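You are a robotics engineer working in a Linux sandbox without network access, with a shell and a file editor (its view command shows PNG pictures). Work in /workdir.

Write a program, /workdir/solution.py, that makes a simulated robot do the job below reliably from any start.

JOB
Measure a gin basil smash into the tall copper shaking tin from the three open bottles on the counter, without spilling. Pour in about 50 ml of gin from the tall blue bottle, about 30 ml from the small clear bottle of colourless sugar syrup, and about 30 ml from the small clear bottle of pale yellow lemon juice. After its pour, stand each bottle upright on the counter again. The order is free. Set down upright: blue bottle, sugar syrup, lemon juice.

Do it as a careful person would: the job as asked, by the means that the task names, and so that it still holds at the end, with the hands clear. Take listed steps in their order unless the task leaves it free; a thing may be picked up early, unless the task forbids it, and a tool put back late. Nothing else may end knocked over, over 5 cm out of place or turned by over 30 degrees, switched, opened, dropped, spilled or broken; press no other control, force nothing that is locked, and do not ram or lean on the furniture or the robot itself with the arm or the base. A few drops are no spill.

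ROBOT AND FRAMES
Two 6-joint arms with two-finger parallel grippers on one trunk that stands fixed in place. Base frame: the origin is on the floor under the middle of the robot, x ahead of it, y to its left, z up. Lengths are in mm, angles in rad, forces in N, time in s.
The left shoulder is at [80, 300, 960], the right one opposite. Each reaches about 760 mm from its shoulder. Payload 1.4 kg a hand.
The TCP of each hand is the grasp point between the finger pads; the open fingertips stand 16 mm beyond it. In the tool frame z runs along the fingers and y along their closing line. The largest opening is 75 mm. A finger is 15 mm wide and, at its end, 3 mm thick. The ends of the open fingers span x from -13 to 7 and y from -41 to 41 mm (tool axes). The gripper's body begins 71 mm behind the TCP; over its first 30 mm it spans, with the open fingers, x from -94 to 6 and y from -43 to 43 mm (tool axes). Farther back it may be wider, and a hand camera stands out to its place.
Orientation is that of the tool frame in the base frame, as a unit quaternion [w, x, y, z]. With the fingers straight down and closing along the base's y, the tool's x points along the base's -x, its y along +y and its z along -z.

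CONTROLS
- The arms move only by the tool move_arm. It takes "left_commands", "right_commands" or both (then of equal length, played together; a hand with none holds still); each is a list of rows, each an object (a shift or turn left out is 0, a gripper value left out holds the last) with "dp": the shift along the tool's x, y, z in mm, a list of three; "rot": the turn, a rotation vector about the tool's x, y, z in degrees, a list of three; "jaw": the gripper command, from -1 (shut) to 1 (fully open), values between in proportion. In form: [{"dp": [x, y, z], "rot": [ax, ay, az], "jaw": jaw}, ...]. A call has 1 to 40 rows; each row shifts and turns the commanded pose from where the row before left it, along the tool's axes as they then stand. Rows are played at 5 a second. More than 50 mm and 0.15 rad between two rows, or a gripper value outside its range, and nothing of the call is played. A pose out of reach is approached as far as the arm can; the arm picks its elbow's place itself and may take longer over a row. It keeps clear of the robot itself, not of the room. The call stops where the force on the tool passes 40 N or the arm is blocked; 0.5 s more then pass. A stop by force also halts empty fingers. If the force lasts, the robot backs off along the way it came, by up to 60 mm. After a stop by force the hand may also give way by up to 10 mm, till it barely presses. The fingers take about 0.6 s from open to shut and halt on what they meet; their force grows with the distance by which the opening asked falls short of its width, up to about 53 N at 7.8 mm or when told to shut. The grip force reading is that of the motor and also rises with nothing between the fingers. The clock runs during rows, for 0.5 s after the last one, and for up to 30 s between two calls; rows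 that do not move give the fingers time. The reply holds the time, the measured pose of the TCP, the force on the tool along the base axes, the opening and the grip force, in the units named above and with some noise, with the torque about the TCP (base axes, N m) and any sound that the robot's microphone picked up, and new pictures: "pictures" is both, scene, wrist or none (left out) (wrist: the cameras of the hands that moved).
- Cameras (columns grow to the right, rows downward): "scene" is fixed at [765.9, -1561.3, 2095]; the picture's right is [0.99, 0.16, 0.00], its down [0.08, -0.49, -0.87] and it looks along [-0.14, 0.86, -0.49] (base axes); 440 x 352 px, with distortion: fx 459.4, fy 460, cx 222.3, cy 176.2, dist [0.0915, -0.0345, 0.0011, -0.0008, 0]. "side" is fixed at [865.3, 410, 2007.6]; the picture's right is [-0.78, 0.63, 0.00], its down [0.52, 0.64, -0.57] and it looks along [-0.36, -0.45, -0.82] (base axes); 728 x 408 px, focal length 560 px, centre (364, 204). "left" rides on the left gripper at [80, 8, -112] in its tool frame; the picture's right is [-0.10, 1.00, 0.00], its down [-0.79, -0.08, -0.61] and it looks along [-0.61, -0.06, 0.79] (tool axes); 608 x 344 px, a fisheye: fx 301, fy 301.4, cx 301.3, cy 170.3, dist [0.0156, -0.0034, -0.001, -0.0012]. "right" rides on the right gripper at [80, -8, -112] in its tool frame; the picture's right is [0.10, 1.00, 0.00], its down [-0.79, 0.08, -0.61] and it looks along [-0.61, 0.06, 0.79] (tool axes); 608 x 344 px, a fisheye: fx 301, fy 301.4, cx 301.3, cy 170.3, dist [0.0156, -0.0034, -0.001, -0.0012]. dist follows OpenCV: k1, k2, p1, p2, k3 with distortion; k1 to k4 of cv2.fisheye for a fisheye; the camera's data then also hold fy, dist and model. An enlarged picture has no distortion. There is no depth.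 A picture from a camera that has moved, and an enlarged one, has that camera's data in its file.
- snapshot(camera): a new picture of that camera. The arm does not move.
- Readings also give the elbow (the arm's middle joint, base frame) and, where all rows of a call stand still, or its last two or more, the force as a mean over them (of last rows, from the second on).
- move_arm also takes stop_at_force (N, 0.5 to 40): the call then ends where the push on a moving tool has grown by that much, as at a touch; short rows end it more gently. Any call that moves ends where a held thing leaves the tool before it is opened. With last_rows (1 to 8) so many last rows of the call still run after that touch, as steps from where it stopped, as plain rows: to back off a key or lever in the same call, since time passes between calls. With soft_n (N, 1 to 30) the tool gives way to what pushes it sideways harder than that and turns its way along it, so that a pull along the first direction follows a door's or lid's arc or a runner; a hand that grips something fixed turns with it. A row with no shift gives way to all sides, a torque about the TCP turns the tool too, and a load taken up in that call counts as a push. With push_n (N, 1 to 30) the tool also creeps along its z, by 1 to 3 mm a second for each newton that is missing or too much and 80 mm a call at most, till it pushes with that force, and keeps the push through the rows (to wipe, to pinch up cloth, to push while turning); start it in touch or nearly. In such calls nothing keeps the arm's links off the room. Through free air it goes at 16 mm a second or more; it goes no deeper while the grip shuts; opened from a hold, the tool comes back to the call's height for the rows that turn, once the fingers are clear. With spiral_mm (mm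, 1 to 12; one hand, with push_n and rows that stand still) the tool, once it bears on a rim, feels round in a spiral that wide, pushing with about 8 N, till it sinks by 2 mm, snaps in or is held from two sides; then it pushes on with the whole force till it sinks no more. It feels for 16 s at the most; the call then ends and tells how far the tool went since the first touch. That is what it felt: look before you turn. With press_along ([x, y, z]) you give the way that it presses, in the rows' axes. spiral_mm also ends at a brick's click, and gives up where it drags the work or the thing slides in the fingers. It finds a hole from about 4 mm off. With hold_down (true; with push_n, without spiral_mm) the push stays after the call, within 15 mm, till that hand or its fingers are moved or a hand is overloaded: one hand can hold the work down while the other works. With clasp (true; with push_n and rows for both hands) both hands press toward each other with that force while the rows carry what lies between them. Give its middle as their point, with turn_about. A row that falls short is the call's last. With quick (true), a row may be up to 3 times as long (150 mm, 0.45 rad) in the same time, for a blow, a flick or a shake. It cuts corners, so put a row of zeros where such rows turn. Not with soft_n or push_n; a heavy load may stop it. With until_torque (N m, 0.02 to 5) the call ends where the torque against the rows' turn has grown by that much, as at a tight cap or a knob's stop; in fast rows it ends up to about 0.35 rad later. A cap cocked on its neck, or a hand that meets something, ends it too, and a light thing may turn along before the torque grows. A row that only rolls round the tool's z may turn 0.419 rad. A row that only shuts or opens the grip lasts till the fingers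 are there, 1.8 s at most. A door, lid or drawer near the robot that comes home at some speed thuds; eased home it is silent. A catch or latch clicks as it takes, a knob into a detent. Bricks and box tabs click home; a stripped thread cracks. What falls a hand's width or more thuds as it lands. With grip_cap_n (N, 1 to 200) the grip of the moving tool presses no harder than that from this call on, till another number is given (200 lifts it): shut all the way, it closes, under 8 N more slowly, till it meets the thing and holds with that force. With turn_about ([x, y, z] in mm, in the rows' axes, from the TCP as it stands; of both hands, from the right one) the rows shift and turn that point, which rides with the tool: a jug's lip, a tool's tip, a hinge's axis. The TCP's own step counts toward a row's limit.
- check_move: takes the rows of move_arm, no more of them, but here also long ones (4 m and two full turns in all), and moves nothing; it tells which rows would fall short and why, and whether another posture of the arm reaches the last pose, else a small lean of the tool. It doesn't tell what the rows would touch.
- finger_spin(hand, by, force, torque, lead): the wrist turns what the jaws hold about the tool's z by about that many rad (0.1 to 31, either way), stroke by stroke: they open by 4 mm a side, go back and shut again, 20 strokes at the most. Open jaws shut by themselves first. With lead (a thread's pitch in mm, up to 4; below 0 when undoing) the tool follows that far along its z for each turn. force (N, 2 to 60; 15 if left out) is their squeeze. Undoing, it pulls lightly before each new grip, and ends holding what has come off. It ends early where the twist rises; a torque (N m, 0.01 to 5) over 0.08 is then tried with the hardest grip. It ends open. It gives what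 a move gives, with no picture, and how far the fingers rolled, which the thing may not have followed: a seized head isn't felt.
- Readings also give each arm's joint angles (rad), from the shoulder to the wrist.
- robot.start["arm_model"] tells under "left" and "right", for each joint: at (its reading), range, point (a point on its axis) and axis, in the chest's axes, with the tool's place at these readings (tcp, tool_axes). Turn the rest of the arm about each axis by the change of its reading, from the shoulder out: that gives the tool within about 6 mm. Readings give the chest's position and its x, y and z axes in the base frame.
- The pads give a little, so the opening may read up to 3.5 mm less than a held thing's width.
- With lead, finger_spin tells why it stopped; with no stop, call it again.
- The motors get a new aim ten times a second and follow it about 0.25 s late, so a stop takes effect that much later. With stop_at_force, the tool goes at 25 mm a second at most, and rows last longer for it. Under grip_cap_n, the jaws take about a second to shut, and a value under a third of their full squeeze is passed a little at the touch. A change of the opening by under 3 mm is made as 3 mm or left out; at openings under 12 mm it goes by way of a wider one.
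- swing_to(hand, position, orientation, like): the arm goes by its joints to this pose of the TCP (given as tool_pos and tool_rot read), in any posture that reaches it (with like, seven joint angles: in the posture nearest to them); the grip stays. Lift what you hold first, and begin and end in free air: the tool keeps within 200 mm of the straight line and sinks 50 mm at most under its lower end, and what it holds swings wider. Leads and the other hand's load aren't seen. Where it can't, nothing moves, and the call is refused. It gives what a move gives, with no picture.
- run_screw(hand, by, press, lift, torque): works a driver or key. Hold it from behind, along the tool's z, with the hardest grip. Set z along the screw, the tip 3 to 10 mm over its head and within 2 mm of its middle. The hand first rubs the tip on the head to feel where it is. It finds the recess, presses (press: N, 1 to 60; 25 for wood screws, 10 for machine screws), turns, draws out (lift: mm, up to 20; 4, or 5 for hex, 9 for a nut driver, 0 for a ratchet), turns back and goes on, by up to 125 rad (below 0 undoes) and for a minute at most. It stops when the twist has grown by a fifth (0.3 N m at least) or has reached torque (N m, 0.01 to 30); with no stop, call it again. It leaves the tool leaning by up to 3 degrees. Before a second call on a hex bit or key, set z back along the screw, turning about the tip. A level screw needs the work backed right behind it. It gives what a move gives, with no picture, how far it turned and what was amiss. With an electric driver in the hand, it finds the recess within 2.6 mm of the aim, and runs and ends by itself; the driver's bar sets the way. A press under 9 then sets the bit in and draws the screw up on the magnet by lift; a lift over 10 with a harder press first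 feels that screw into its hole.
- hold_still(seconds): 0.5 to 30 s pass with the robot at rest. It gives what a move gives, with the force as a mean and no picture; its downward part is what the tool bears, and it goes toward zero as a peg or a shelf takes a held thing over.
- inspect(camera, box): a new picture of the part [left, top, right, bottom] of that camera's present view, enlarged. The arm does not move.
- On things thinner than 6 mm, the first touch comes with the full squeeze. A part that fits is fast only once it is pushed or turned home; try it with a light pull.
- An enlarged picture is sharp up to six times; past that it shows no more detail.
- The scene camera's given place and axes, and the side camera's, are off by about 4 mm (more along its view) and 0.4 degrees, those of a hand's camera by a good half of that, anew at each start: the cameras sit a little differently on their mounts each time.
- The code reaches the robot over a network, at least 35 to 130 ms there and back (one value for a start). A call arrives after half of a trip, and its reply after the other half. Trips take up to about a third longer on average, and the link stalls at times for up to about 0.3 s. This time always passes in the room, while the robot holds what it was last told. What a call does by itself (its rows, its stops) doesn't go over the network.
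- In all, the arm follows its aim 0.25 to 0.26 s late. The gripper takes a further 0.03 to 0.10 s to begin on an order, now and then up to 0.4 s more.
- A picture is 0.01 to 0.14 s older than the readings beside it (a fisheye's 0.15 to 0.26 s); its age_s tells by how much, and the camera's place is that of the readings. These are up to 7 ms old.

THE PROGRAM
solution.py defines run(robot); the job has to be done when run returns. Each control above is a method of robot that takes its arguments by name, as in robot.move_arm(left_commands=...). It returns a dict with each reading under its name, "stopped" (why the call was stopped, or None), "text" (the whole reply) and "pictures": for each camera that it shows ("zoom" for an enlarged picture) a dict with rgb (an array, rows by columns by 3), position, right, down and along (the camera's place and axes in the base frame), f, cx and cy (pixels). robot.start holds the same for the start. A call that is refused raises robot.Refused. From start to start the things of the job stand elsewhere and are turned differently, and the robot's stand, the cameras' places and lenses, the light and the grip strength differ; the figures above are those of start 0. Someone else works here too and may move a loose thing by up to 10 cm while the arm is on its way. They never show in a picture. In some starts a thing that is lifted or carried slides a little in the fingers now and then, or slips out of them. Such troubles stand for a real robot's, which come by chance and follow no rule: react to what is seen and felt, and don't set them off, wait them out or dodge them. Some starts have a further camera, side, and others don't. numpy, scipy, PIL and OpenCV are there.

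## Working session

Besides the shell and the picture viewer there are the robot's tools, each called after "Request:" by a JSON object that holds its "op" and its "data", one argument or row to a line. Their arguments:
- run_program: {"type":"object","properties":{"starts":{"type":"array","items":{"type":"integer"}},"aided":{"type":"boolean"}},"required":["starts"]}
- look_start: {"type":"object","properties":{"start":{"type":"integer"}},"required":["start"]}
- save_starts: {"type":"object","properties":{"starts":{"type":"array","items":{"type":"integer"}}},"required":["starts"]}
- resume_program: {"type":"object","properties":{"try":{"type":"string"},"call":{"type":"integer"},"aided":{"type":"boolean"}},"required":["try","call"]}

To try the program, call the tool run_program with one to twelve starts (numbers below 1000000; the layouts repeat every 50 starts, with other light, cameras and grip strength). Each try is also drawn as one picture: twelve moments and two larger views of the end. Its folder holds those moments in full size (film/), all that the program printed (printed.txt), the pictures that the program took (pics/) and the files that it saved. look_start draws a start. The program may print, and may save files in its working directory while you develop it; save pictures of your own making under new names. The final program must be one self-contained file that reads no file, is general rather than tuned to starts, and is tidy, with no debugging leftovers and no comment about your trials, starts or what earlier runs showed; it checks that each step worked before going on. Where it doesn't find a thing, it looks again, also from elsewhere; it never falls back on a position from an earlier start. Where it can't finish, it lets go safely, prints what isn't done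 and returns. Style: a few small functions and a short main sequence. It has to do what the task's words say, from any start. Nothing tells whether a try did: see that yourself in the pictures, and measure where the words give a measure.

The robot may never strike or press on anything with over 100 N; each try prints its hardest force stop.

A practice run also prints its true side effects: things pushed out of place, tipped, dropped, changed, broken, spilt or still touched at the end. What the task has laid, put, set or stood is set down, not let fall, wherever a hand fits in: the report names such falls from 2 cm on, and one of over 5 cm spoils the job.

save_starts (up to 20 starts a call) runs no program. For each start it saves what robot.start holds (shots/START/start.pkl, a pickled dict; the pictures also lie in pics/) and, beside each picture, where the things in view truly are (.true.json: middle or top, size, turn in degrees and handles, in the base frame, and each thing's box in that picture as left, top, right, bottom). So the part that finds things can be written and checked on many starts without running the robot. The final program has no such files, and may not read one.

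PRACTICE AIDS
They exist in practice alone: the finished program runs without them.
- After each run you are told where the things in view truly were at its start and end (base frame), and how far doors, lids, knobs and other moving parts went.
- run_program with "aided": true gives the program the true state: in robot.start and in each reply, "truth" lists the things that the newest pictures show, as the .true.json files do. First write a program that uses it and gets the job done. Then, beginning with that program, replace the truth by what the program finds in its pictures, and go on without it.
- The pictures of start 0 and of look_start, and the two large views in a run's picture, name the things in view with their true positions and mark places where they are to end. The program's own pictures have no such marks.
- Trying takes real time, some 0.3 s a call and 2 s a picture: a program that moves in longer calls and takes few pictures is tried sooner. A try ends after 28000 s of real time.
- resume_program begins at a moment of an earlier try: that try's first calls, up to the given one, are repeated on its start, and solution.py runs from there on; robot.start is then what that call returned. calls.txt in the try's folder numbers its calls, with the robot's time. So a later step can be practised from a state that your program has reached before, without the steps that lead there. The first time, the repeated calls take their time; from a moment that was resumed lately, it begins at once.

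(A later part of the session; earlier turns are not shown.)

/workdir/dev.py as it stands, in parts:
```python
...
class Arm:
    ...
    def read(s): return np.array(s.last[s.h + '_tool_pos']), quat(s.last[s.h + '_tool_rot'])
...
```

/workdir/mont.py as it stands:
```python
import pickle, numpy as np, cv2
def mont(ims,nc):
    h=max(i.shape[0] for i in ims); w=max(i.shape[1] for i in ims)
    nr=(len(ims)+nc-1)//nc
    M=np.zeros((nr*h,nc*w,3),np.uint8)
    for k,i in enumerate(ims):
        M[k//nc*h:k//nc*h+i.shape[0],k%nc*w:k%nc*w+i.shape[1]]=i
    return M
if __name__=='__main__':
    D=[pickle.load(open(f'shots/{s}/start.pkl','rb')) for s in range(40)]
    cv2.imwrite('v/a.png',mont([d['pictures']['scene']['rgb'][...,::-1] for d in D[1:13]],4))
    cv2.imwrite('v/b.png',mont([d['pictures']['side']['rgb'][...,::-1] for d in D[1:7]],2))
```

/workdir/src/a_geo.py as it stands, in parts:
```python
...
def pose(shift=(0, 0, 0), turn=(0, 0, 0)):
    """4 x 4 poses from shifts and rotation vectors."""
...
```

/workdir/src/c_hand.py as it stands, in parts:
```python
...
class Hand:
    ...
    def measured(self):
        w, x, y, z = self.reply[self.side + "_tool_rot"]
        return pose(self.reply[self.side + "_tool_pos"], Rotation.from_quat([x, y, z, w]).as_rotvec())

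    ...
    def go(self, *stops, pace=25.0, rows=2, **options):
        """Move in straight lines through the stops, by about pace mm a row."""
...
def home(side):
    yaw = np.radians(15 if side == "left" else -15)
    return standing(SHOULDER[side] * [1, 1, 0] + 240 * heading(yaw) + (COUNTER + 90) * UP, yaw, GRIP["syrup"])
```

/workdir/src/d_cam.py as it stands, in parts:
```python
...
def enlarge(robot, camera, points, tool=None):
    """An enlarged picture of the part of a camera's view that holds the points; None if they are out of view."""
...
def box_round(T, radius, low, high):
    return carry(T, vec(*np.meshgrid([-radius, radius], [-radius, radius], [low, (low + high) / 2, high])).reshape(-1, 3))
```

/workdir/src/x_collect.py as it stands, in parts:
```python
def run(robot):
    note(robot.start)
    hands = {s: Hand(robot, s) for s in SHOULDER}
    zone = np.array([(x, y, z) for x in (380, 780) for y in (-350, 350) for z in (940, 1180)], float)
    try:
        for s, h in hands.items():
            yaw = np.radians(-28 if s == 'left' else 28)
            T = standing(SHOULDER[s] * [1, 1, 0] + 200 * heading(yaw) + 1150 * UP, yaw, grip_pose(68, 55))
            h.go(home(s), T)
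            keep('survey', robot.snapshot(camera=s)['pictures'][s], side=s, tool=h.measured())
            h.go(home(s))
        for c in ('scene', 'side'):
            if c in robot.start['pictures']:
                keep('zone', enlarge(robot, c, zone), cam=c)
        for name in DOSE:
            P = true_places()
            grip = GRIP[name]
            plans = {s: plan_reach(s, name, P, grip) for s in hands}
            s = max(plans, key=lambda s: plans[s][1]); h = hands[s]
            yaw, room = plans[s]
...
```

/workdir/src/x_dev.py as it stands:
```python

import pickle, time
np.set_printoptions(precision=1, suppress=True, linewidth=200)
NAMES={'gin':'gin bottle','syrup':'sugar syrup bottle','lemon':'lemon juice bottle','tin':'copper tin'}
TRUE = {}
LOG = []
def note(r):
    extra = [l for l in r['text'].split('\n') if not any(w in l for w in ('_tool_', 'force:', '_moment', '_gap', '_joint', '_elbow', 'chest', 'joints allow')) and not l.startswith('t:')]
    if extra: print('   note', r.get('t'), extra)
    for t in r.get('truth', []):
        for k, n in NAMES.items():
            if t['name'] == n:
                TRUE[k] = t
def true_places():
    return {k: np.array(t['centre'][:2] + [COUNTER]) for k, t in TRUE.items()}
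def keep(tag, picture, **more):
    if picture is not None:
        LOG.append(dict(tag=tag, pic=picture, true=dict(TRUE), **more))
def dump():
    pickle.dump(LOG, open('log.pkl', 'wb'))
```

```bash
cd /workdir && sed -i 's/+ 1150 \* UP, yaw, grip_pose(68, 55))/+ 1100 * UP, yaw, grip_pose(68, 50))/' src/x_collect.py && python3 - <<'E'
s=open('src/x_collect.py').read()
s=s.replace("""            h.go(home(s))
        for c""","""            keep('tin', enlarge(robot, s, box_round(pose(true_places()['tin']), 70, -20, 200), h.measured()), side=s, name='tin', tool=h.measured())
            h.go(home(s))
        for c""")
open('src/x_collect.py','w').write(s)
E
cat src/a_geo.py src/b_plan.py src/c_hand.py src/d_cam.py src/x_dev.py src/x_collect.py > solution.py && python3 fake.py 0 1 2 3 4 5 6 7 8 9 10 11 2>&1 | tail -70
```

```text
gin right 1 20.59999999999997 err [-0.  0. -0.] {}
syrup right 1 26.399999999999956 err [-0.  0.  0.] {}
calls 8
gin right 1 19.599999999999973 err [-0.  0. -0.] {}
syrup right 1 23.999999999999964 err [-0.  0. -0.] {}
lemon left 1 28.399999999999956 err [-0.  0. -0.] {}
calls 10
gin left 1 20.59999999999997 err [-0.  0. -0.] {}
syrup right 1 26.399999999999956 err [ 0. -0.  0.] {}
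lemon left 1 31.199999999999946 err [-0.  0. -0.] {}
calls 10
gin right 1 19.99999999999997 err [-0. -0. -0.] {}
syrup right 1 25.39999999999996 err [-0. -0. -0.] {}
lemon left 1 29.99999999999995 err [ 0. -0.  0.] {}
calls 10
gin right 1 20.19999999999997 err [ 0. -0.  0.] {}
syrup right 1 26.999999999999954 err [-0.  0. -0.] {}
lemon left 1 34.19999999999996 err [-0.  0. -0.] {}
calls 10
gin left 1 20.19999999999997 err [ 0.  0. -0.] {}
syrup right 1 25.799999999999958 err [0. 0. 0.] {}
lemon left 1 31.399999999999945 err [ 0.  0. -0.] {}
calls 10
gin left 1 19.399999999999974 err [-0.  0. -0.] {}
syrup right 1 23.999999999999964 err [0. 0. 0.] {}
lemon left 2 32.39999999999994 err [ 0.  0. -0.] {}
calls 10
gin left 1 19.599999999999973 err [-0. -0. -0.] {}
syrup right 1 24.79999999999996 err [ 0. -0.  0.] {}
lemon left 1 30.999999999999947 err [-0. -0.  0.] {}
calls 10
gin left 1 21.199999999999967 err [ 0.  0. -0.] {}
syrup right 1 28.599999999999948 err [-0. -0. -0.] {}
lemon left 1 34.99999999999997 err [-0.  0. -0.] {}
calls 10
gin left 1 19.799999999999972 err [-0.  0.  0.] {}
syrup right 1 25.19999999999996 err [0. 0. 0.] {}
lemon left 1 30.799999999999947 err [-0.  0.  0.] {}
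calls 10
gin right 1 20.39999999999997 err [-0.  0. -0.] {}
syrup right 1 26.399999999999956 err [-0. -0. -0.] {}
lemon left 1 32.19999999999994 err [ 0. -0.  0.] {}
calls 10
gin left 1 20.39999999999997 err [-0.  0.  0.] {}
syrup right 1 26.599999999999955 err [-0. -0. -0.] {}
lemon left 1 31.799999999999944 err [-0. -0.  0.] {}
calls 10
```

Request:
{"op": "run_program", "data": {
  "starts": [0,1,2,3,4,5,6,7,8,9,10,11],
  "aided": true
}}

```text
start 0: the program ran to its end; ended at 32 s after 20 calls; force stops 0; side effects: none; picture: runs/014_start0/film.png
truly, at the start (base frame, mm): gin bottle middle [490.0, 4.0, 1080.0], turned -100.0 degrees; copper tin middle [633.0, 29.0, 1028.0], turned -15.0 degrees; mixing counter top [740.0, -600.0, 940.0], turned -90.0 degrees; sugar syrup bottle middle [526.0, -210.0, 1038.0], turned 37.0 degrees; lemon juice bottle middle [759.0, 20.0, 1038.0], turned -31.0 degrees; lemon juicer middle [740.0, 280.0, 973.0], turned -90.0 degrees
truly, at the end (base frame, mm): gin bottle middle [490.0, 4.0, 1080.0], turned -100.0 degrees; copper tin middle [633.0, 29.0, 1028.0], turned -15.0 degrees; mixing counter top [740.0, -600.0, 940.0], turned -90.0 degrees; sugar syrup bottle middle [526.0, -210.0, 1038.0], turned 37.0 degrees; lemon juice bottle middle [759.0, 20.0, 1038.0], turned -31.0 degrees
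gin right 1 22.1 err [-0.3  1.4  0.4] {}
syrup right 1 29.2 err [ 0.9 -0.9  1.5] {}

start 1: the program ran to its end; ended at 35 s after 25 calls; force stops 0; side effects: none; picture: runs/014_start1/film.png
truly, at the start (base frame, mm): gin bottle middle [465.0, -115.0, 1080.0], turned 143.0 degrees; copper tin middle [594.0, -28.0, 1028.0], turned -2.0 degrees; mixing counter top [690.0, -500.0, 940.0], turned -90.0 degrees; sugar syrup bottle middle [526.0, -280.0, 1038.0], turned 173.0 degrees; lemon juice bottle middle [575.0, 296.0, 1038.0], turned 105.0 degrees; lemon juicer middle [690.0, 380.0, 973.0], turned -90.0 degrees; double rocks glass middle [650.0, -410.0, 1014.0], turned -90.0 degrees; spring strainer middle [450.0, -852.0, 950.0], turned -90.0 degrees
truly, at the end (base frame, mm): gin bottle middle [465.0, -115.0, 1080.0], turned 143.0 degrees; copper tin middle [594.0, -28.0, 1028.0], turned -2.0 degrees; mixing counter top [690.0, -500.0, 940.0], turned -90.0 degrees; sugar syrup bottle middle [526.0, -280.0, 1038.0], turned 173.0 degrees; lemon juice bottle middle [575.0, 296.0, 1038.0], turned 105.0 degrees; double rocks glass middle [650.0, -410.0, 1014.0], turned -90.0 degrees; lemon juicer middle [690.0, 380.0, 973.0], turned -90.0 degrees; drip grate top [668.0, -485.0, 962.0], turned -90.0 degrees; shaker tin middle [675.0, -575.0, 1050.0], turned -90.0 degrees; small shaker tin middle [675.0, -575.0, 1183.0], turned -90.0 degrees
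gin right 1 21.0 err [-0.6  0.3 -1.4] {}
syrup right 1 26.6 err [ 0.5  0.4 -1.3] {}
lemon left 1 32.2 err [ 1.2 -1.2  0.7] {}

start 2: the program ran to its end; ended at 41 s after 26 calls; force stops 0; side effects: none; picture: runs/014_start2/film.png
truly, at the start (base frame, mm): gin bottle middle [478.0, -34.0, 1080.0], turned 3.0 degrees; copper tin middle [686.0, 64.0, 1028.0], turned -178.0 degrees; mixing counter top [740.0, -500.0, 940.0], turned -90.0 degrees; sugar syrup bottle middle [510.0, -162.0, 1038.0], turned 52.0 degrees; lemon juice bottle middle [546.0, 211.0, 1038.0], turned 58.0 degrees; lemon juicer middle [740.0, 380.0, 973.0], turned -90.0 degrees
truly, at the end (base frame, mm): gin bottle middle [478.0, -34.0, 1080.0], turned 3.0 degrees; copper tin middle [686.0, 64.0, 1028.0], turned -178.0 degrees; mixing counter top [740.0, -500.0, 940.0], turned -90.0 degrees; sugar syrup bottle middle [510.0, -162.0, 1038.0], turned 52.0 degrees; lemon juice bottle middle [546.0, 211.0, 1038.0], turned 58.0 degrees; double rocks glass middle [700.0, -410.0, 1014.0], turned -90.0 degrees
gin left 1 22.8 err [-0.4  0.2  0.1] {}
syrup right 1 30.1 err [1.3 0.3 0.2] {}
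lemon left 1 37.7 err [ 1.4 -0.2  0.8] {}

start 3: the program ran to its end; ended at 40 s after 29 calls; force stops 0; side effects: none; picture: runs/014_start3/film.png
truly, at the start (base frame, mm): gin bottle middle [416.0, -59.0, 1080.0], turned 152.0 degrees; copper tin middle [579.0, 87.0, 1028.0], turned 3.0 degrees; sugar syrup bottle middle [590.0, -219.0, 1038.0], turned -103.0 degrees; lemon juice bottle middle [526.0, 282.0, 1038.0], turned -22.0 degrees; lemon juicer middle [690.0, 380.0, 973.0], turned -90.0 degrees; double rocks glass middle [650.0, -410.0, 1014.0], turned -90.0 degrees; spring strainer middle [450.0, -852.0, 950.0], turned -90.0 degrees
truly, at the end (base frame, mm): gin bottle middle [416.0, -59.0, 1080.0], turned 152.0 degrees; copper tin middle [579.0, 87.0, 1028.0], turned 3.0 degrees; sugar syrup bottle middle [590.0, -219.0, 1038.0], turned -103.0 degrees; lemon juice bottle middle [526.0, 282.0, 1038.0], turned -22.0 degrees; double rocks glass middle [650.0, -410.0, 1014.0], turned -90.0 degrees; lemon juicer middle [690.0, 380.0, 973.0], turned -90.0 degrees; drip grate top [668.0, -485.0, 962.0], turned -90.0 degrees; shaker tin middle [675.0, -575.0, 1050.0], turned -90.0 degrees; small shaker tin middle [675.0, -575.0, 1183.0], turned -90.0 degrees
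gin right 1 21.7 err [0.  1.  0.5] {}
syrup right 1 30.3 err [1.5 0.7 2.4] {}
lemon left 1 38.1 err [-0.1 -0.8 -1.7] {}

start 4: the program ran to its end; ended at 42 s after 25 calls; force stops 0; side effects: none; picture: runs/014_start4/film.png
truly, at the start (base frame, mm): gin bottle middle [447.0, -38.0, 1080.0], turned -165.0 degrees; copper tin middle [592.0, 89.0, 1028.0], turned -60.0 degrees; sugar syrup bottle middle [679.0, -82.0, 1038.0], turned 139.0 degrees; lemon juice bottle middle [680.0, 205.0, 1038.0], turned -100.0 degrees; spring strainer middle [500.0, -802.0, 950.0], turned -90.0 degrees
truly, at the end (base frame, mm): gin bottle middle [447.0, -38.0, 1080.0], turned -165.0 degrees; copper tin middle [592.0, 89.0, 1028.0], turned -60.0 degrees; sugar syrup bottle middle [679.0, -82.0, 1038.0], turned 139.0 degrees; lemon juice bottle middle [680.0, 205.0, 1038.0], turned -100.0 degrees; double rocks glass middle [700.0, -360.0, 1014.0], turned -90.0 degrees; drip grate top [718.0, -435.0, 962.0], turned -90.0 degrees
gin right 1 21.9 err [0.4 0.7 0.9] {}
syrup right 1 30.1 err [ 0.1  0.9 -0.7] {}
lemon left 1 38.7 err [ 0.2 -0.8  0.2] {}

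start 5: the program ran to its end; ended at 41 s after 26 calls; force stops 0; side effects: none; picture: runs/014_start5/film.png
truly, at the start (base frame, mm): gin bottle middle [477.0, 47.0, 1080.0], turned 168.0 degrees; copper tin middle [648.0, -35.0, 1028.0], turned -60.0 degrees; sugar syrup bottle middle [509.0, -143.0, 1038.0], turned -12.0 degrees; lemon juice bottle middle [639.0, 215.0, 1038.0], turned 144.0 degrees; lemon juicer middle [740.0, 380.0, 973.0], turned -90.0 degrees
truly, at the end (base frame, mm): gin bottle middle [477.0, 47.0, 1080.0], turned 168.0 degrees; copper tin middle [648.0, -35.0, 1028.0], turned -60.0 degrees; sugar syrup bottle middle [509.0, -143.0, 1038.0], turned -12.0 degrees; lemon juice bottle middle [639.0, 215.0, 1038.0], turned 144.0 degrees; double rocks glass middle [700.0, -410.0, 1014.0], turned -90.0 degrees
gin left 1 22.4 err [-0.6 -1.   0.5] {}
syrup right 1 29.5 err [-0.1  0.  -1.3] {}
lemon left 1 37.6 err [ 1.4 -0.   0.5] {}

start 6: the program ran to its end; ended at 47 s after 27 calls; force stops 0; side effects: none; picture: runs/014_start6/film.png
truly, at the start (base frame, mm): gin bottle middle [417.0, 98.0, 1080.0], turned -75.0 degrees; copper tin middle [716.0, -72.0, 1028.0], turned -73.0 degrees; mixing counter top [740.0, -500.0, 940.0], turned -90.0 degrees; sugar syrup bottle middle [532.0, -237.0, 1038.0], turned 38.0 degrees; lemon juice bottle middle [689.0, 102.0, 1038.0], turned -124.0 degrees; lemon juicer middle [740.0, 380.0, 973.0], turned -90.0 degrees
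truly, at the end (base frame, mm): gin bottle middle [417.0, 98.0, 1080.0], turned -75.0 degrees; copper tin middle [716.0, -72.0, 1028.0], turned -73.0 degrees; mixing counter top [740.0, -500.0, 940.0], turned -90.0 degrees; sugar syrup bottle middle [532.0, -237.0, 1038.0], turned 38.0 degrees; lemon juice bottle middle [689.0, 102.0, 1038.0], turned -124.0 degrees; double rocks glass middle [700.0, -410.0, 1014.0], turned -90.0 degrees
gin left 1 21.8 err [-0.1  0.   0.8] {}
syrup right 1 30.2 err [1.7 1.  2.8] {}
lemon left 2 40.2 err [-0.6  0.7 -0.7] {}

start 7: the program ran to its end; ended at 42 s after 26 calls; force stops 0; side effects: none; picture: runs/014_start7/film.png
truly, at the start (base frame, mm): gin bottle middle [479.0, 122.0, 1080.0], turned -92.0 degrees; copper tin middle [608.0, 32.0, 1028.0], turned 84.0 degrees; mixing counter top [740.0, -450.0, 940.0], turned -90.0 degrees; sugar syrup bottle middle [514.0, -119.0, 1038.0], turned 84.0 degrees; lemon juice bottle middle [657.0, 150.0, 1038.0], turned -2.0 degrees; spring strainer middle [500.0, -802.0, 950.0], turned -90.0 degrees
truly, at the end (base frame, mm): gin bottle middle [479.0, 122.0, 1080.0], turned -92.0 degrees; copper tin middle [608.0, 32.0, 1028.0], turned 84.0 degrees; mixing counter top [740.0, -450.0, 940.0], turned -90.0 degrees; sugar syrup bottle middle [514.0, -119.0, 1038.0], turned 84.0 degrees; lemon juice bottle middle [657.0, 150.0, 1038.0], turned -2.0 degrees; double rocks glass middle [700.0, -360.0, 1014.0], turned -90.0 degrees; drip grate top [718.0, -435.0, 962.0], turned -90.0 degrees
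gin left 1 22.2 err [ 0.1 -1.3  1.1] {}
syrup right 1 29.1 err [-1.   0.7 -1.1] {}
lemon left 1 38.0 err [ 1.3 -1.3  0.2] {}

start 8: the program ran to its end; ended at 46 s after 28 calls; force stops 0; side effects: none; picture: runs/014_start8/film.png
truly, at the start (base frame, mm): gin bottle middle [481.0, -104.0, 1080.0], turned 103.0 degrees; copper tin middle [694.0, 23.0, 1028.0], turned -127.0 degrees; mixing counter top [740.0, -500.0, 940.0], turned -90.0 degrees; sugar syrup bottle middle [672.0, -153.0, 1038.0], turned 5.0 degrees; lemon juice bottle middle [572.0, 129.0, 1038.0], turned -31.0 degrees; lemon juicer middle [740.0, 380.0, 973.0], turned -90.0 degrees
truly, at the end (base frame, mm): gin bottle middle [481.0, -104.0, 1080.0], turned 103.0 degrees; copper tin middle [694.0, 23.0, 1028.0], turned -127.0 degrees; mixing counter top [740.0, -500.0, 940.0], turned -90.0 degrees; sugar syrup bottle middle [672.0, -153.0, 1038.0], turned 5.0 degrees; lemon juice bottle middle [572.0, 129.0, 1038.0], turned -31.0 degrees; double rocks glass middle [700.0, -410.0, 1014.0], turned -90.0 degrees
gin left 1 22.9 err [-0.3 -1.2  1.5] {}
syrup right 1 32.7 err [0.  1.1 0.3] {}
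lemon left 1 42.4 err [-0.  -0.3 -1. ] {}

start 9: the program ran to its end; ended at 37 s after 25 calls; force stops 0; side effects: none; picture: runs/014_start9/film.png
truly, at the start (base frame, mm): gin bottle middle [455.0, 76.0, 1080.0], turned 119.0 degrees; copper tin middle [687.0, 64.0, 1028.0], turned 98.0 degrees; sugar syrup bottle middle [529.0, -129.0, 1038.0], turned 26.0 degrees; lemon juice bottle middle [623.0, 249.0, 1038.0], turned 124.0 degrees; spring strainer middle [500.0, -752.0, 950.0], turned -90.0 degrees
truly, at the end (base frame, mm): gin bottle middle [455.0, 76.0, 1080.0], turned 119.0 degrees; copper tin middle [687.0, 64.0, 1028.0], turned 98.0 degrees; sugar syrup bottle middle [529.0, -129.0, 1038.0], turned 26.0 degrees; lemon juice bottle middle [623.0, 249.0, 1038.0], turned 124.0 degrees; double rocks glass middle [700.0, -310.0, 1014.0], turned -90.0 degrees; drip grate top [718.0, -385.0, 962.0], turned -90.0 degrees; spring strainer middle [500.0, -752.0, 950.0], turned -90.0 degrees; shaker tin middle [725.0, -475.0, 1050.0], turned -90.0 degrees
gin left 1 21.1 err [ 1.  -1.5 -0.9] {}
syrup right 1 27.6 err [-0.4  0.4 -0.9] {}
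lemon left 1 34.4 err [ 1.5 -0.5  0.7] {}

start 10: the program ran to its end; ended at 44 s after 29 calls; force stops 0; side effects: none; picture: runs/014_start10/film.png
truly, at the start (base frame, mm): gin bottle middle [557.0, -58.0, 1080.0], turned -60.0 degrees; copper tin middle [568.0, 61.0, 1028.0], turned -8.0 degrees; sugar syrup bottle middle [594.0, -167.0, 1038.0], turned -88.0 degrees; lemon juice bottle middle [627.0, 199.0, 1038.0], turned 44.0 degrees; spring strainer middle [450.0, -802.0, 950.0], turned -90.0 degrees; lemon juicer middle [690.0, 430.0, 973.0], turned -90.0 degrees; double rocks glass middle [650.0, -360.0, 1014.0], turned -90.0 degrees; shaker tin middle [675.0, -525.0, 1050.0], turned -90.0 degrees
truly, at the end (base frame, mm): gin bottle middle [557.0, -58.0, 1080.0], turned -60.0 degrees; copper tin middle [568.0, 61.0, 1028.0], turned -8.0 degrees; sugar syrup bottle middle [594.0, -167.0, 1038.0], turned -88.0 degrees; lemon juice bottle middle [627.0, 199.0, 1038.0], turned 44.0 degrees; double rocks glass middle [650.0, -360.0, 1014.0], turned -90.0 degrees; drip grate top [668.0, -435.0, 962.0], turned -90.0 degrees; shaker tin middle [675.0, -525.0, 1050.0], turned -90.0 degrees; small shaker tin middle [675.0, -525.0, 1183.0], turned -90.0 degrees; lemon juicer middle [690.0, 430.0, 973.0], turned -90.0 degrees
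gin right 1 22.2 err [0.1 0.2 0.2] {}
syrup right 1 31.7 err [ 0.2  0.3 -0.7] {}
lemon left 1 40.8 err [ 1.8 -0.9  1.6] {}

start 11: the program ran to its end; ended at 38 s after 25 calls; force stops 0; side effects: none; picture: runs/014_start11/film.png
truly, at the start (base frame, mm): gin bottle middle [436.0, -9.0, 1080.0], turned -103.0 degrees; copper tin middle [591.0, 21.0, 1028.0], turned -91.0 degrees; mixing counter top [690.0, -500.0, 940.0], turned -90.0 degrees; sugar syrup bottle middle [494.0, -117.0, 1038.0], turned -57.0 degrees; lemon juice bottle middle [474.0, 210.0, 1038.0], turned 16.0 degrees; lemon juicer middle [690.0, 380.0, 973.0], turned -90.0 degrees; double rocks glass middle [650.0, -410.0, 1014.0], turned -90.0 degrees; spring strainer middle [450.0, -852.0, 950.0], turned -90.0 degrees; drip grate top [668.0, -485.0, 962.0], turned -90.0 degrees
truly, at the end (base frame, mm): gin bottle middle [436.0, -9.0, 1080.0], turned -103.0 degrees; copper tin middle [591.0, 21.0, 1028.0], turned -91.0 degrees; mixing counter top [690.0, -500.0, 940.0], turned -90.0 degrees; sugar syrup bottle middle [494.0, -117.0, 1038.0], turned -57.0 degrees; lemon juice bottle middle [474.0, 210.0, 1038.0], turned 16.0 degrees; double rocks glass middle [650.0, -410.0, 1014.0], turned -90.0 degrees; drip grate top [668.0, -485.0, 962.0], turned -90.0 degrees; lemon juicer middle [690.0, 380.0, 973.0], turned -90.0 degrees; shaker tin middle [675.0, -575.0, 1050.0], turned -90.0 degrees; small shaker tin middle [675.0, -575.0, 1183.0], turned -90.0 degrees
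gin left 1 22.0 err [-0.2 -1.   1.1] {}
syrup right 1 29.5 err [-0.1  0.7 -0.4] {}
lemon left 1 35.9 err [-0.2 -0.9 -0.8] {}
```

```bash
cd /workdir && cat > lib.py <<'E'
import pickle,glob,sys,cv2,numpy as np
from mont import mont
def src(*names):
    return ''.join(open('/workdir/src/'+n+'.py').read() for n in names)
def logs(pattern):
    for f in sorted(glob.glob('/workdir/runs/'+pattern+'/log.pkl'),key=lambda f:(f.split('/')[-2][:3],int(f.split('start')[1].split('/')[0]))):
        yield f.split('/')[-2],pickle.load(open(f,'rb'))
def save(ims,nc,name='a',scale=1):
    M=mont(ims,nc)
    if scale!=1: M=cv2.resize(M,None,fx=scale,fy=scale,interpolation=cv2.INTER_AREA)
    cv2.imwrite(f'/workdir/v/{name}.png',M[...,::-1])
E
python3 - <<'E'
from lib import *
L=list(logs('014*'))
print([(e['tag'],e['pic']['rgb'].shape) for e in L[1][1]])
save([e['pic']['rgb'][::-1,::-1] for n,l in L[:6] for e in l if e['tag']=='survey'],3,'a')
save([e['pic']['rgb'][::-1,::-1] for n,l in L[1:5] for e in l if e['tag']=='pre'],3,'b',.8)
E
```

```text
[('survey', (344, 608, 3)), ('tin', (608, 608, 3)), ('survey', (344, 608, 3)), ('tin', (608, 608, 3)), ('zone', (351, 440, 3)), ('zone', (408, 728, 3)), ('pre', (608, 608, 3)), ('prefull', (344, 608, 3)), ('pre', (608, 608, 3)), ('prefull', (344, 608, 3)), ('pre', (608, 608, 3)), ('prefull', (344, 608, 3))]
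```

View /workdir/v/a.png

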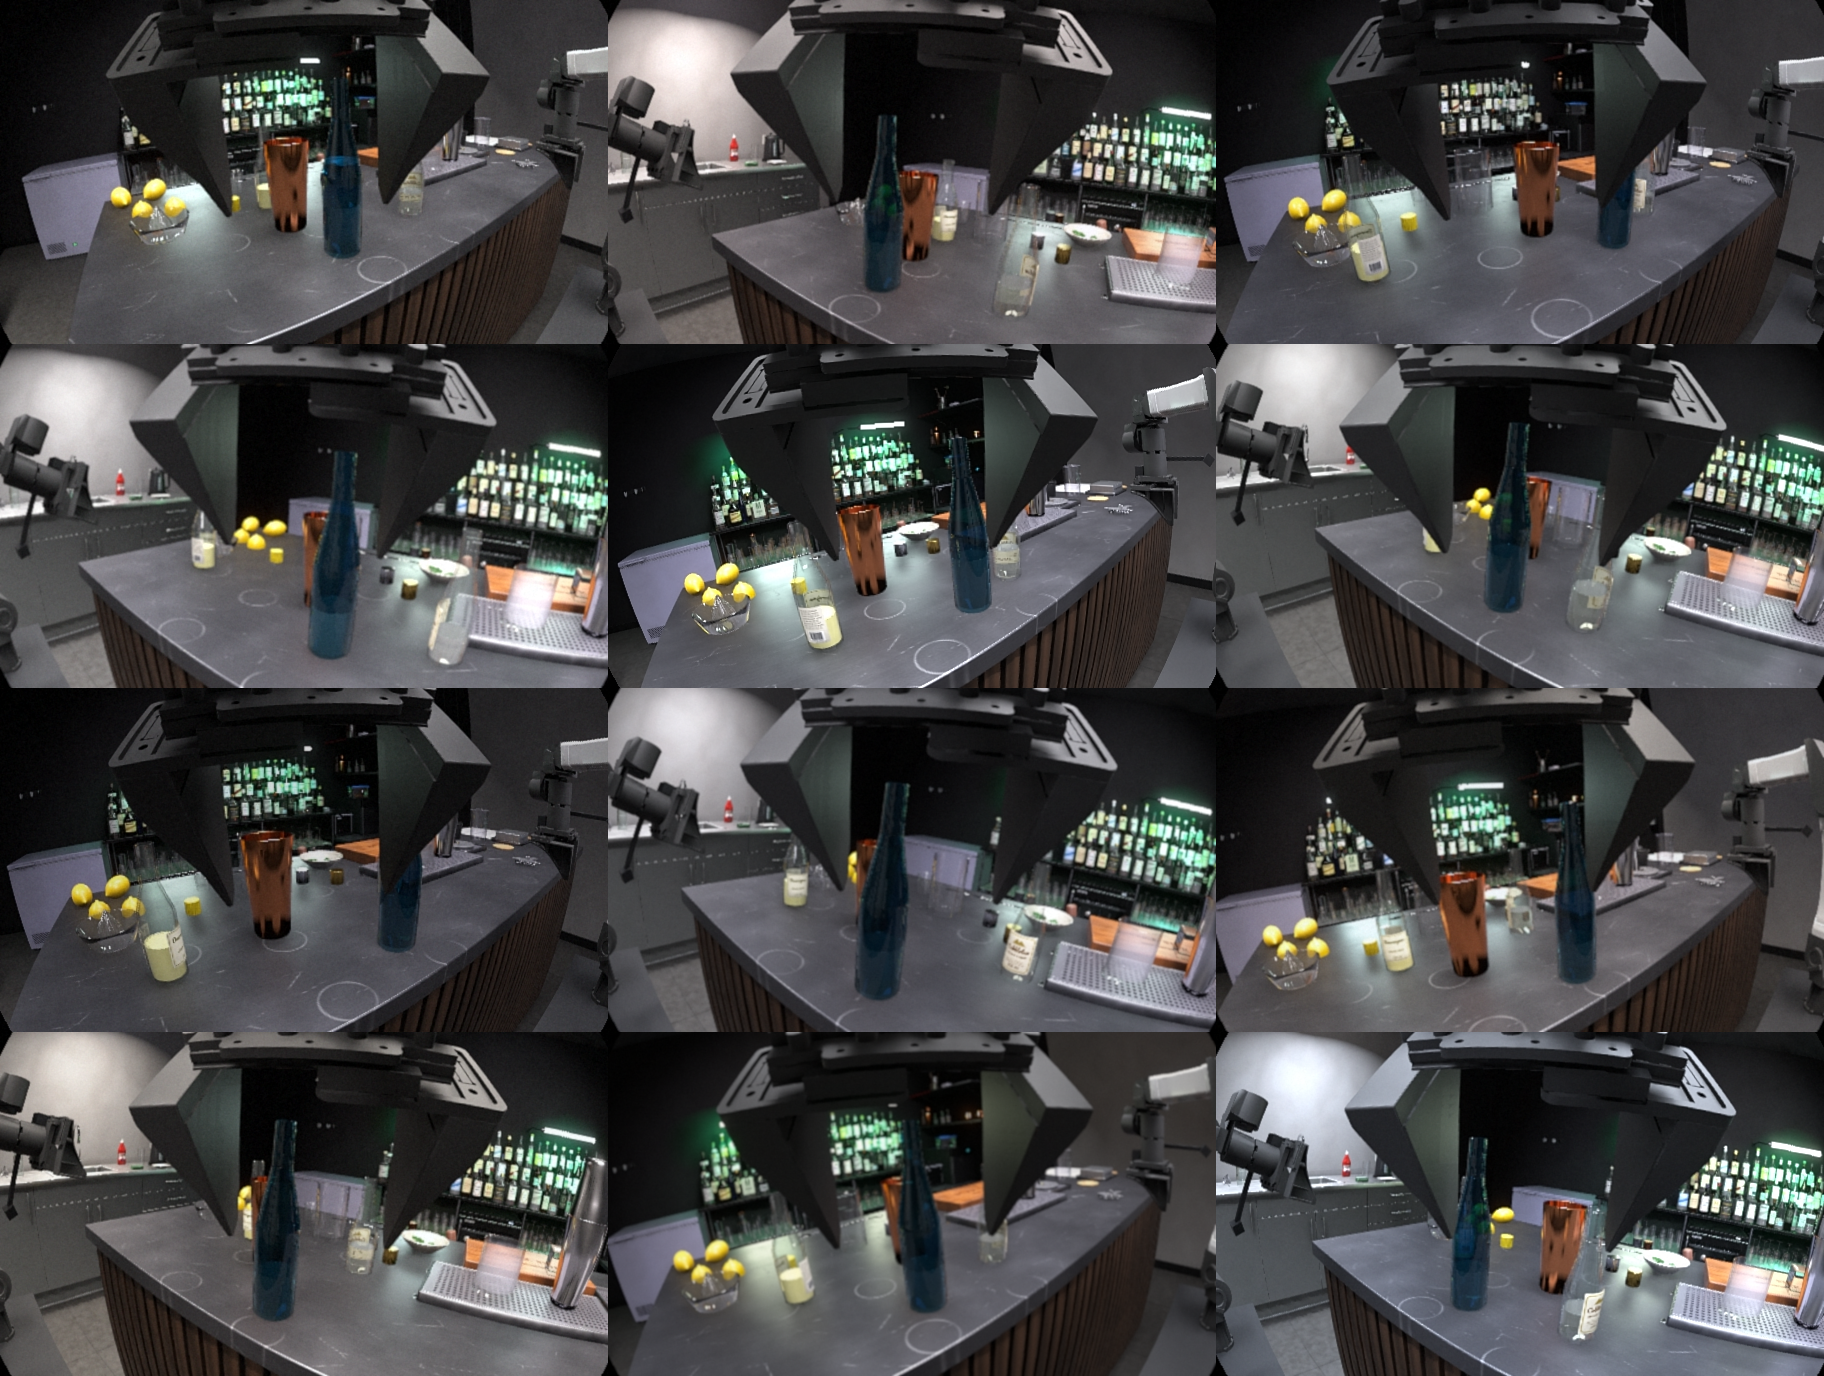

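View /workdir/v/b.png

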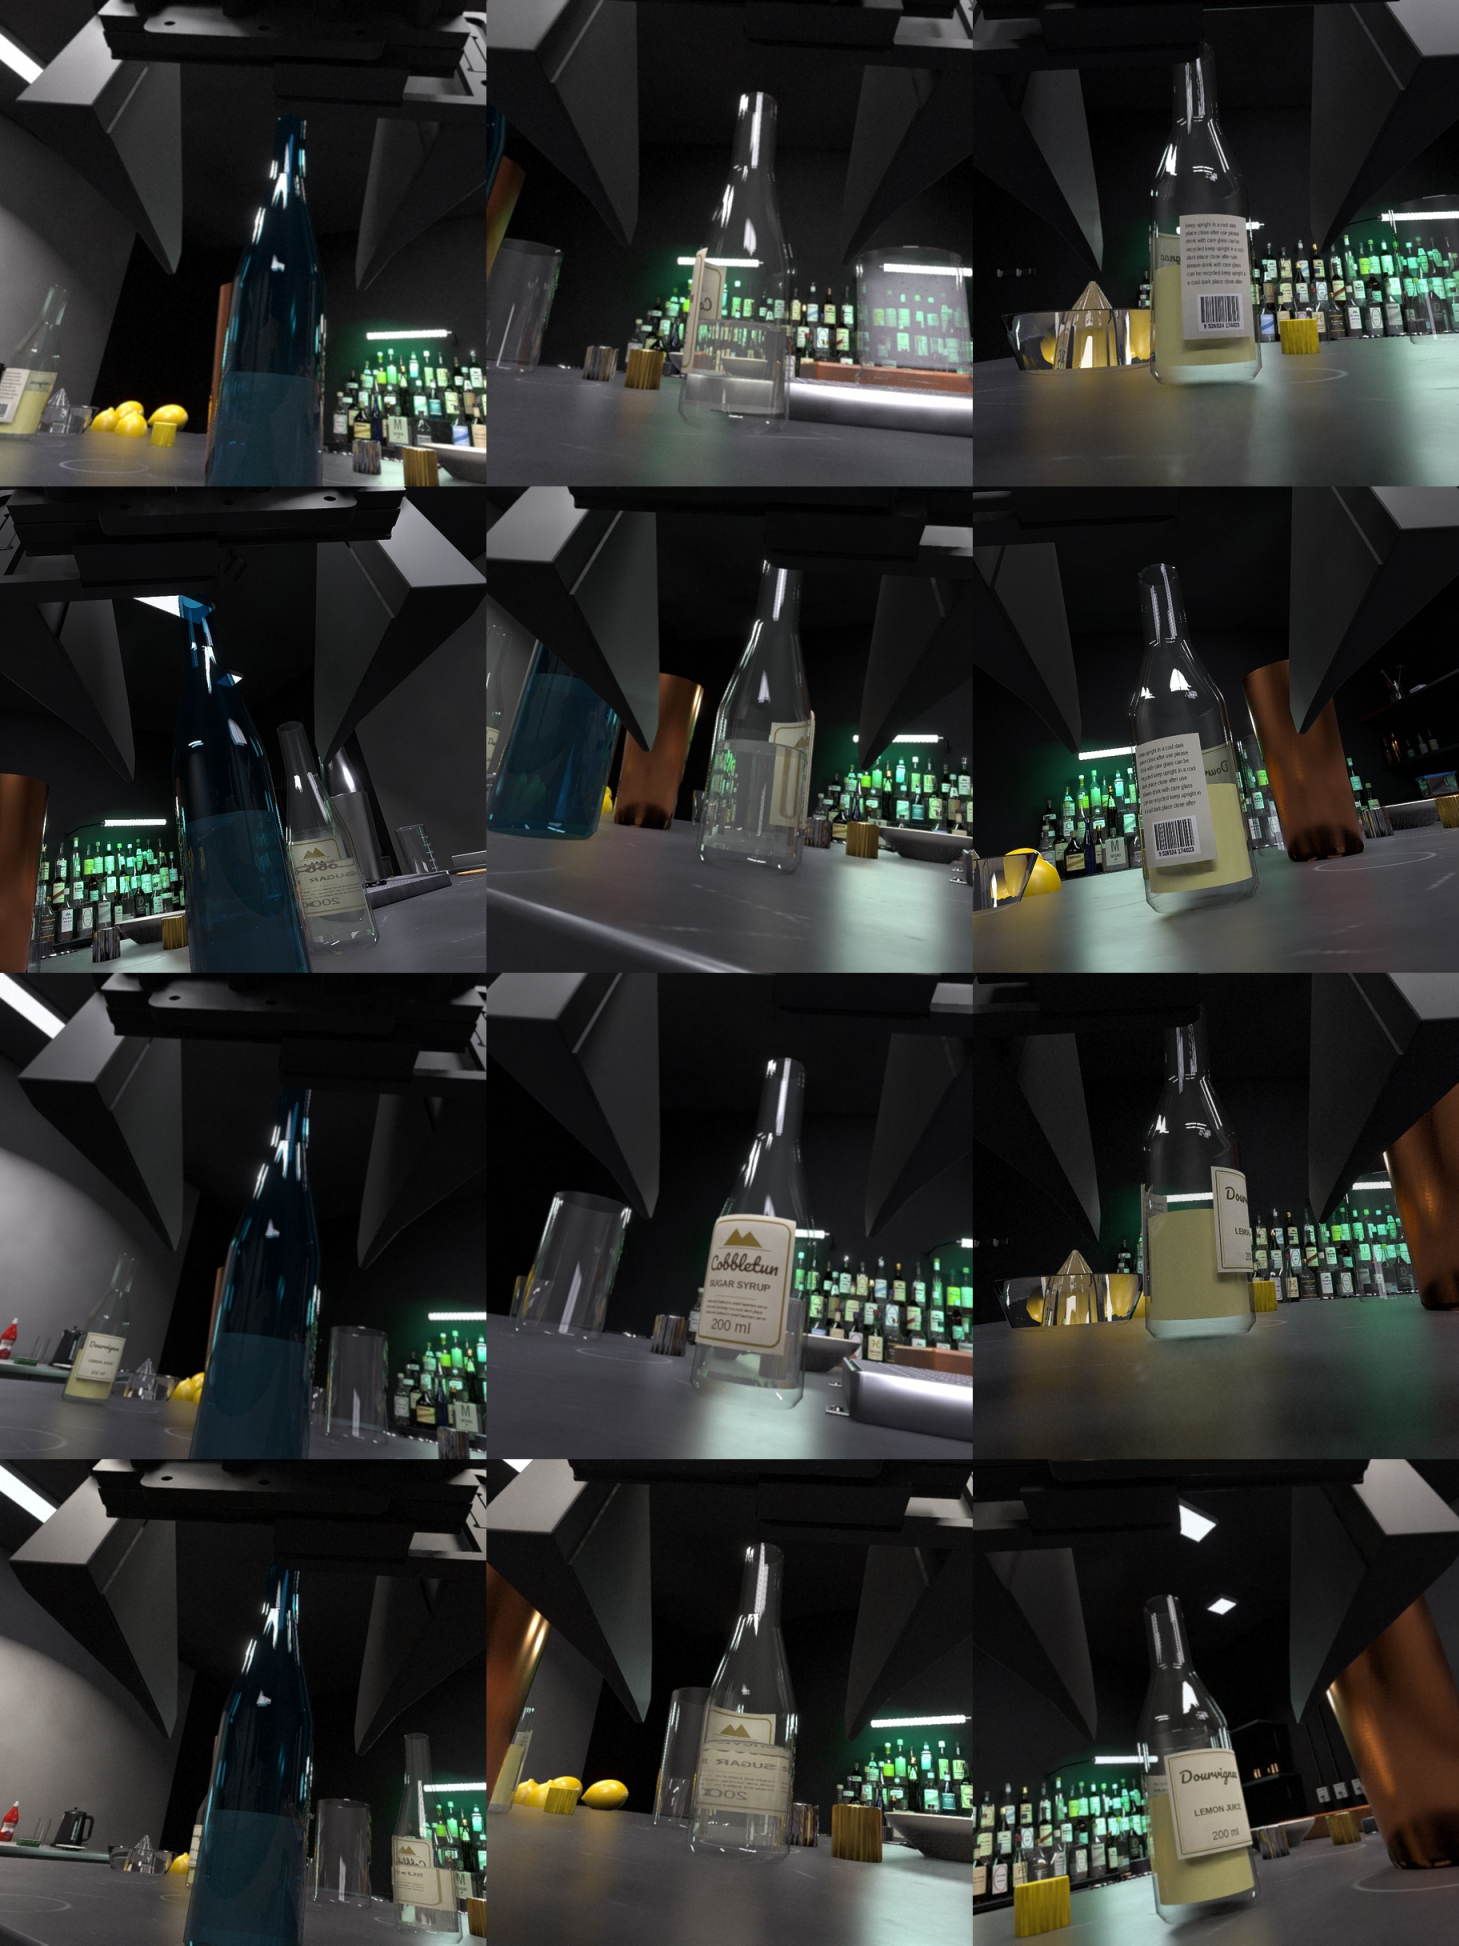

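```bash
cd /workdir && python3 - <<'E'
from lib import *
L=list(logs('014*'))
save([e['pic']['rgb'] for n,l in L for e in l if e['tag']=='zone' and e['cam']=='scene'],4,'a')
for n,l in L:
    print(n,[(e['cam'],np.round(e['pic']['position']),round(e['pic']['f'])) for e in l if e['tag']=='zone'])
E
```

```text
014_start0 [('scene', array([  766., -1561.,  2095.]), 1046), ('side', array([ 865.,  410., 2008.]), 702)]
014_start1 [('scene', array([ 875., 1342., 2064.]), 878), ('side', array([ 659.,  661., 2286.]), 697)]
014_start2 [('scene', array([  88., -692., 1853.]), 540), ('side', array([1076.,  339., 1853.]), 760)]
014_start3 [('scene', array([ 326., -797., 1818.]), 660), ('side', array([1015., -133., 1931.]), 805)]
014_start4 [('scene', array([ 951., -550., 1895.]), 571), ('side', array([ 704.,  553., 1894.]), 613)]
014_start5 [('scene', array([ -25.,  368., 1917.]), 596), ('side', array([ 912., -496., 1973.]), 704)]
014_start6 [('scene', array([ 104., -711., 1836.]), 543), ('side', array([1052., -414., 1901.]), 731)]
014_start7 [('scene', array([  11., -986., 2043.]), 728), ('side', array([ 802.,  615., 2271.]), 710)]
014_start8 [('scene', array([ 548., -859., 1797.]), 694), ('side', array([1050.,  561., 2235.]), 780)]
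014_start9 [('scene', array([ 728., -818., 1774.]), 709), ('side', array([-222.,  696., 2014.]), 820)]
014_start10 [('scene', array([ 269., -794., 1832.]), 678), ('side', array([1038., -524., 1832.]), 805)]
014_start11 [('scene', array([-112., -652., 1748.]), 582), ('side', array([ 956., -580., 1797.]), 853)]
```

View /workdir/v/a.png

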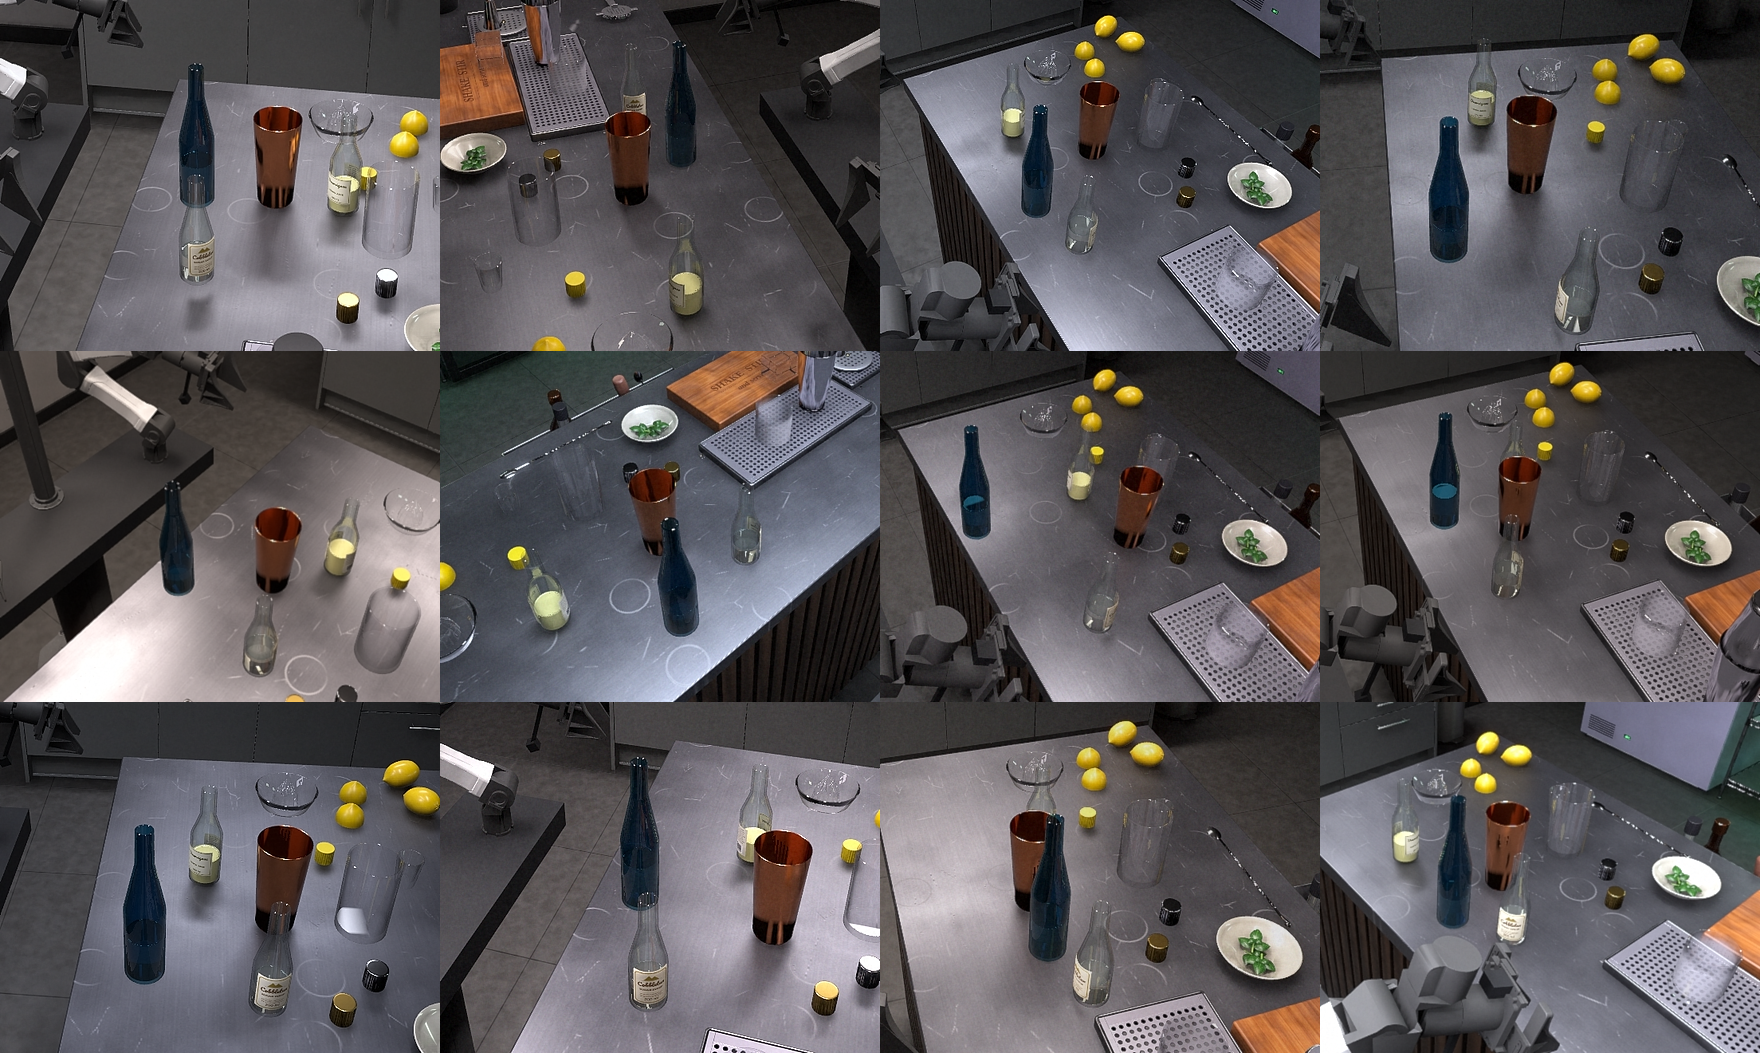

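```bash
cd /workdir && python3 - <<'E'
from lib import *
L=dict(logs('014*'))
g=lambda s,n,t='pre':[e for e in L[f'014_start{s}'] if e['tag']==t and e.get('name')==n][0]['pic']['rgb'][::-1,::-1]
gam=lambda i:(255*(i/255.)**.5).astype(np.uint8)
ims=[g(5,'syrup')[40:560,180:460],g(3,'lemon')[20:540,160:440],g(7,'gin')[88:608,150:430],g(2,'tin','tin')[40:560,160:440]]
save([cv2.resize(gam(i),None,fx=1.7,fy=1.7,interpolation=cv2.INTER_CUBIC) for i in ims],4,'a')
E
```

```text
(no output)
```

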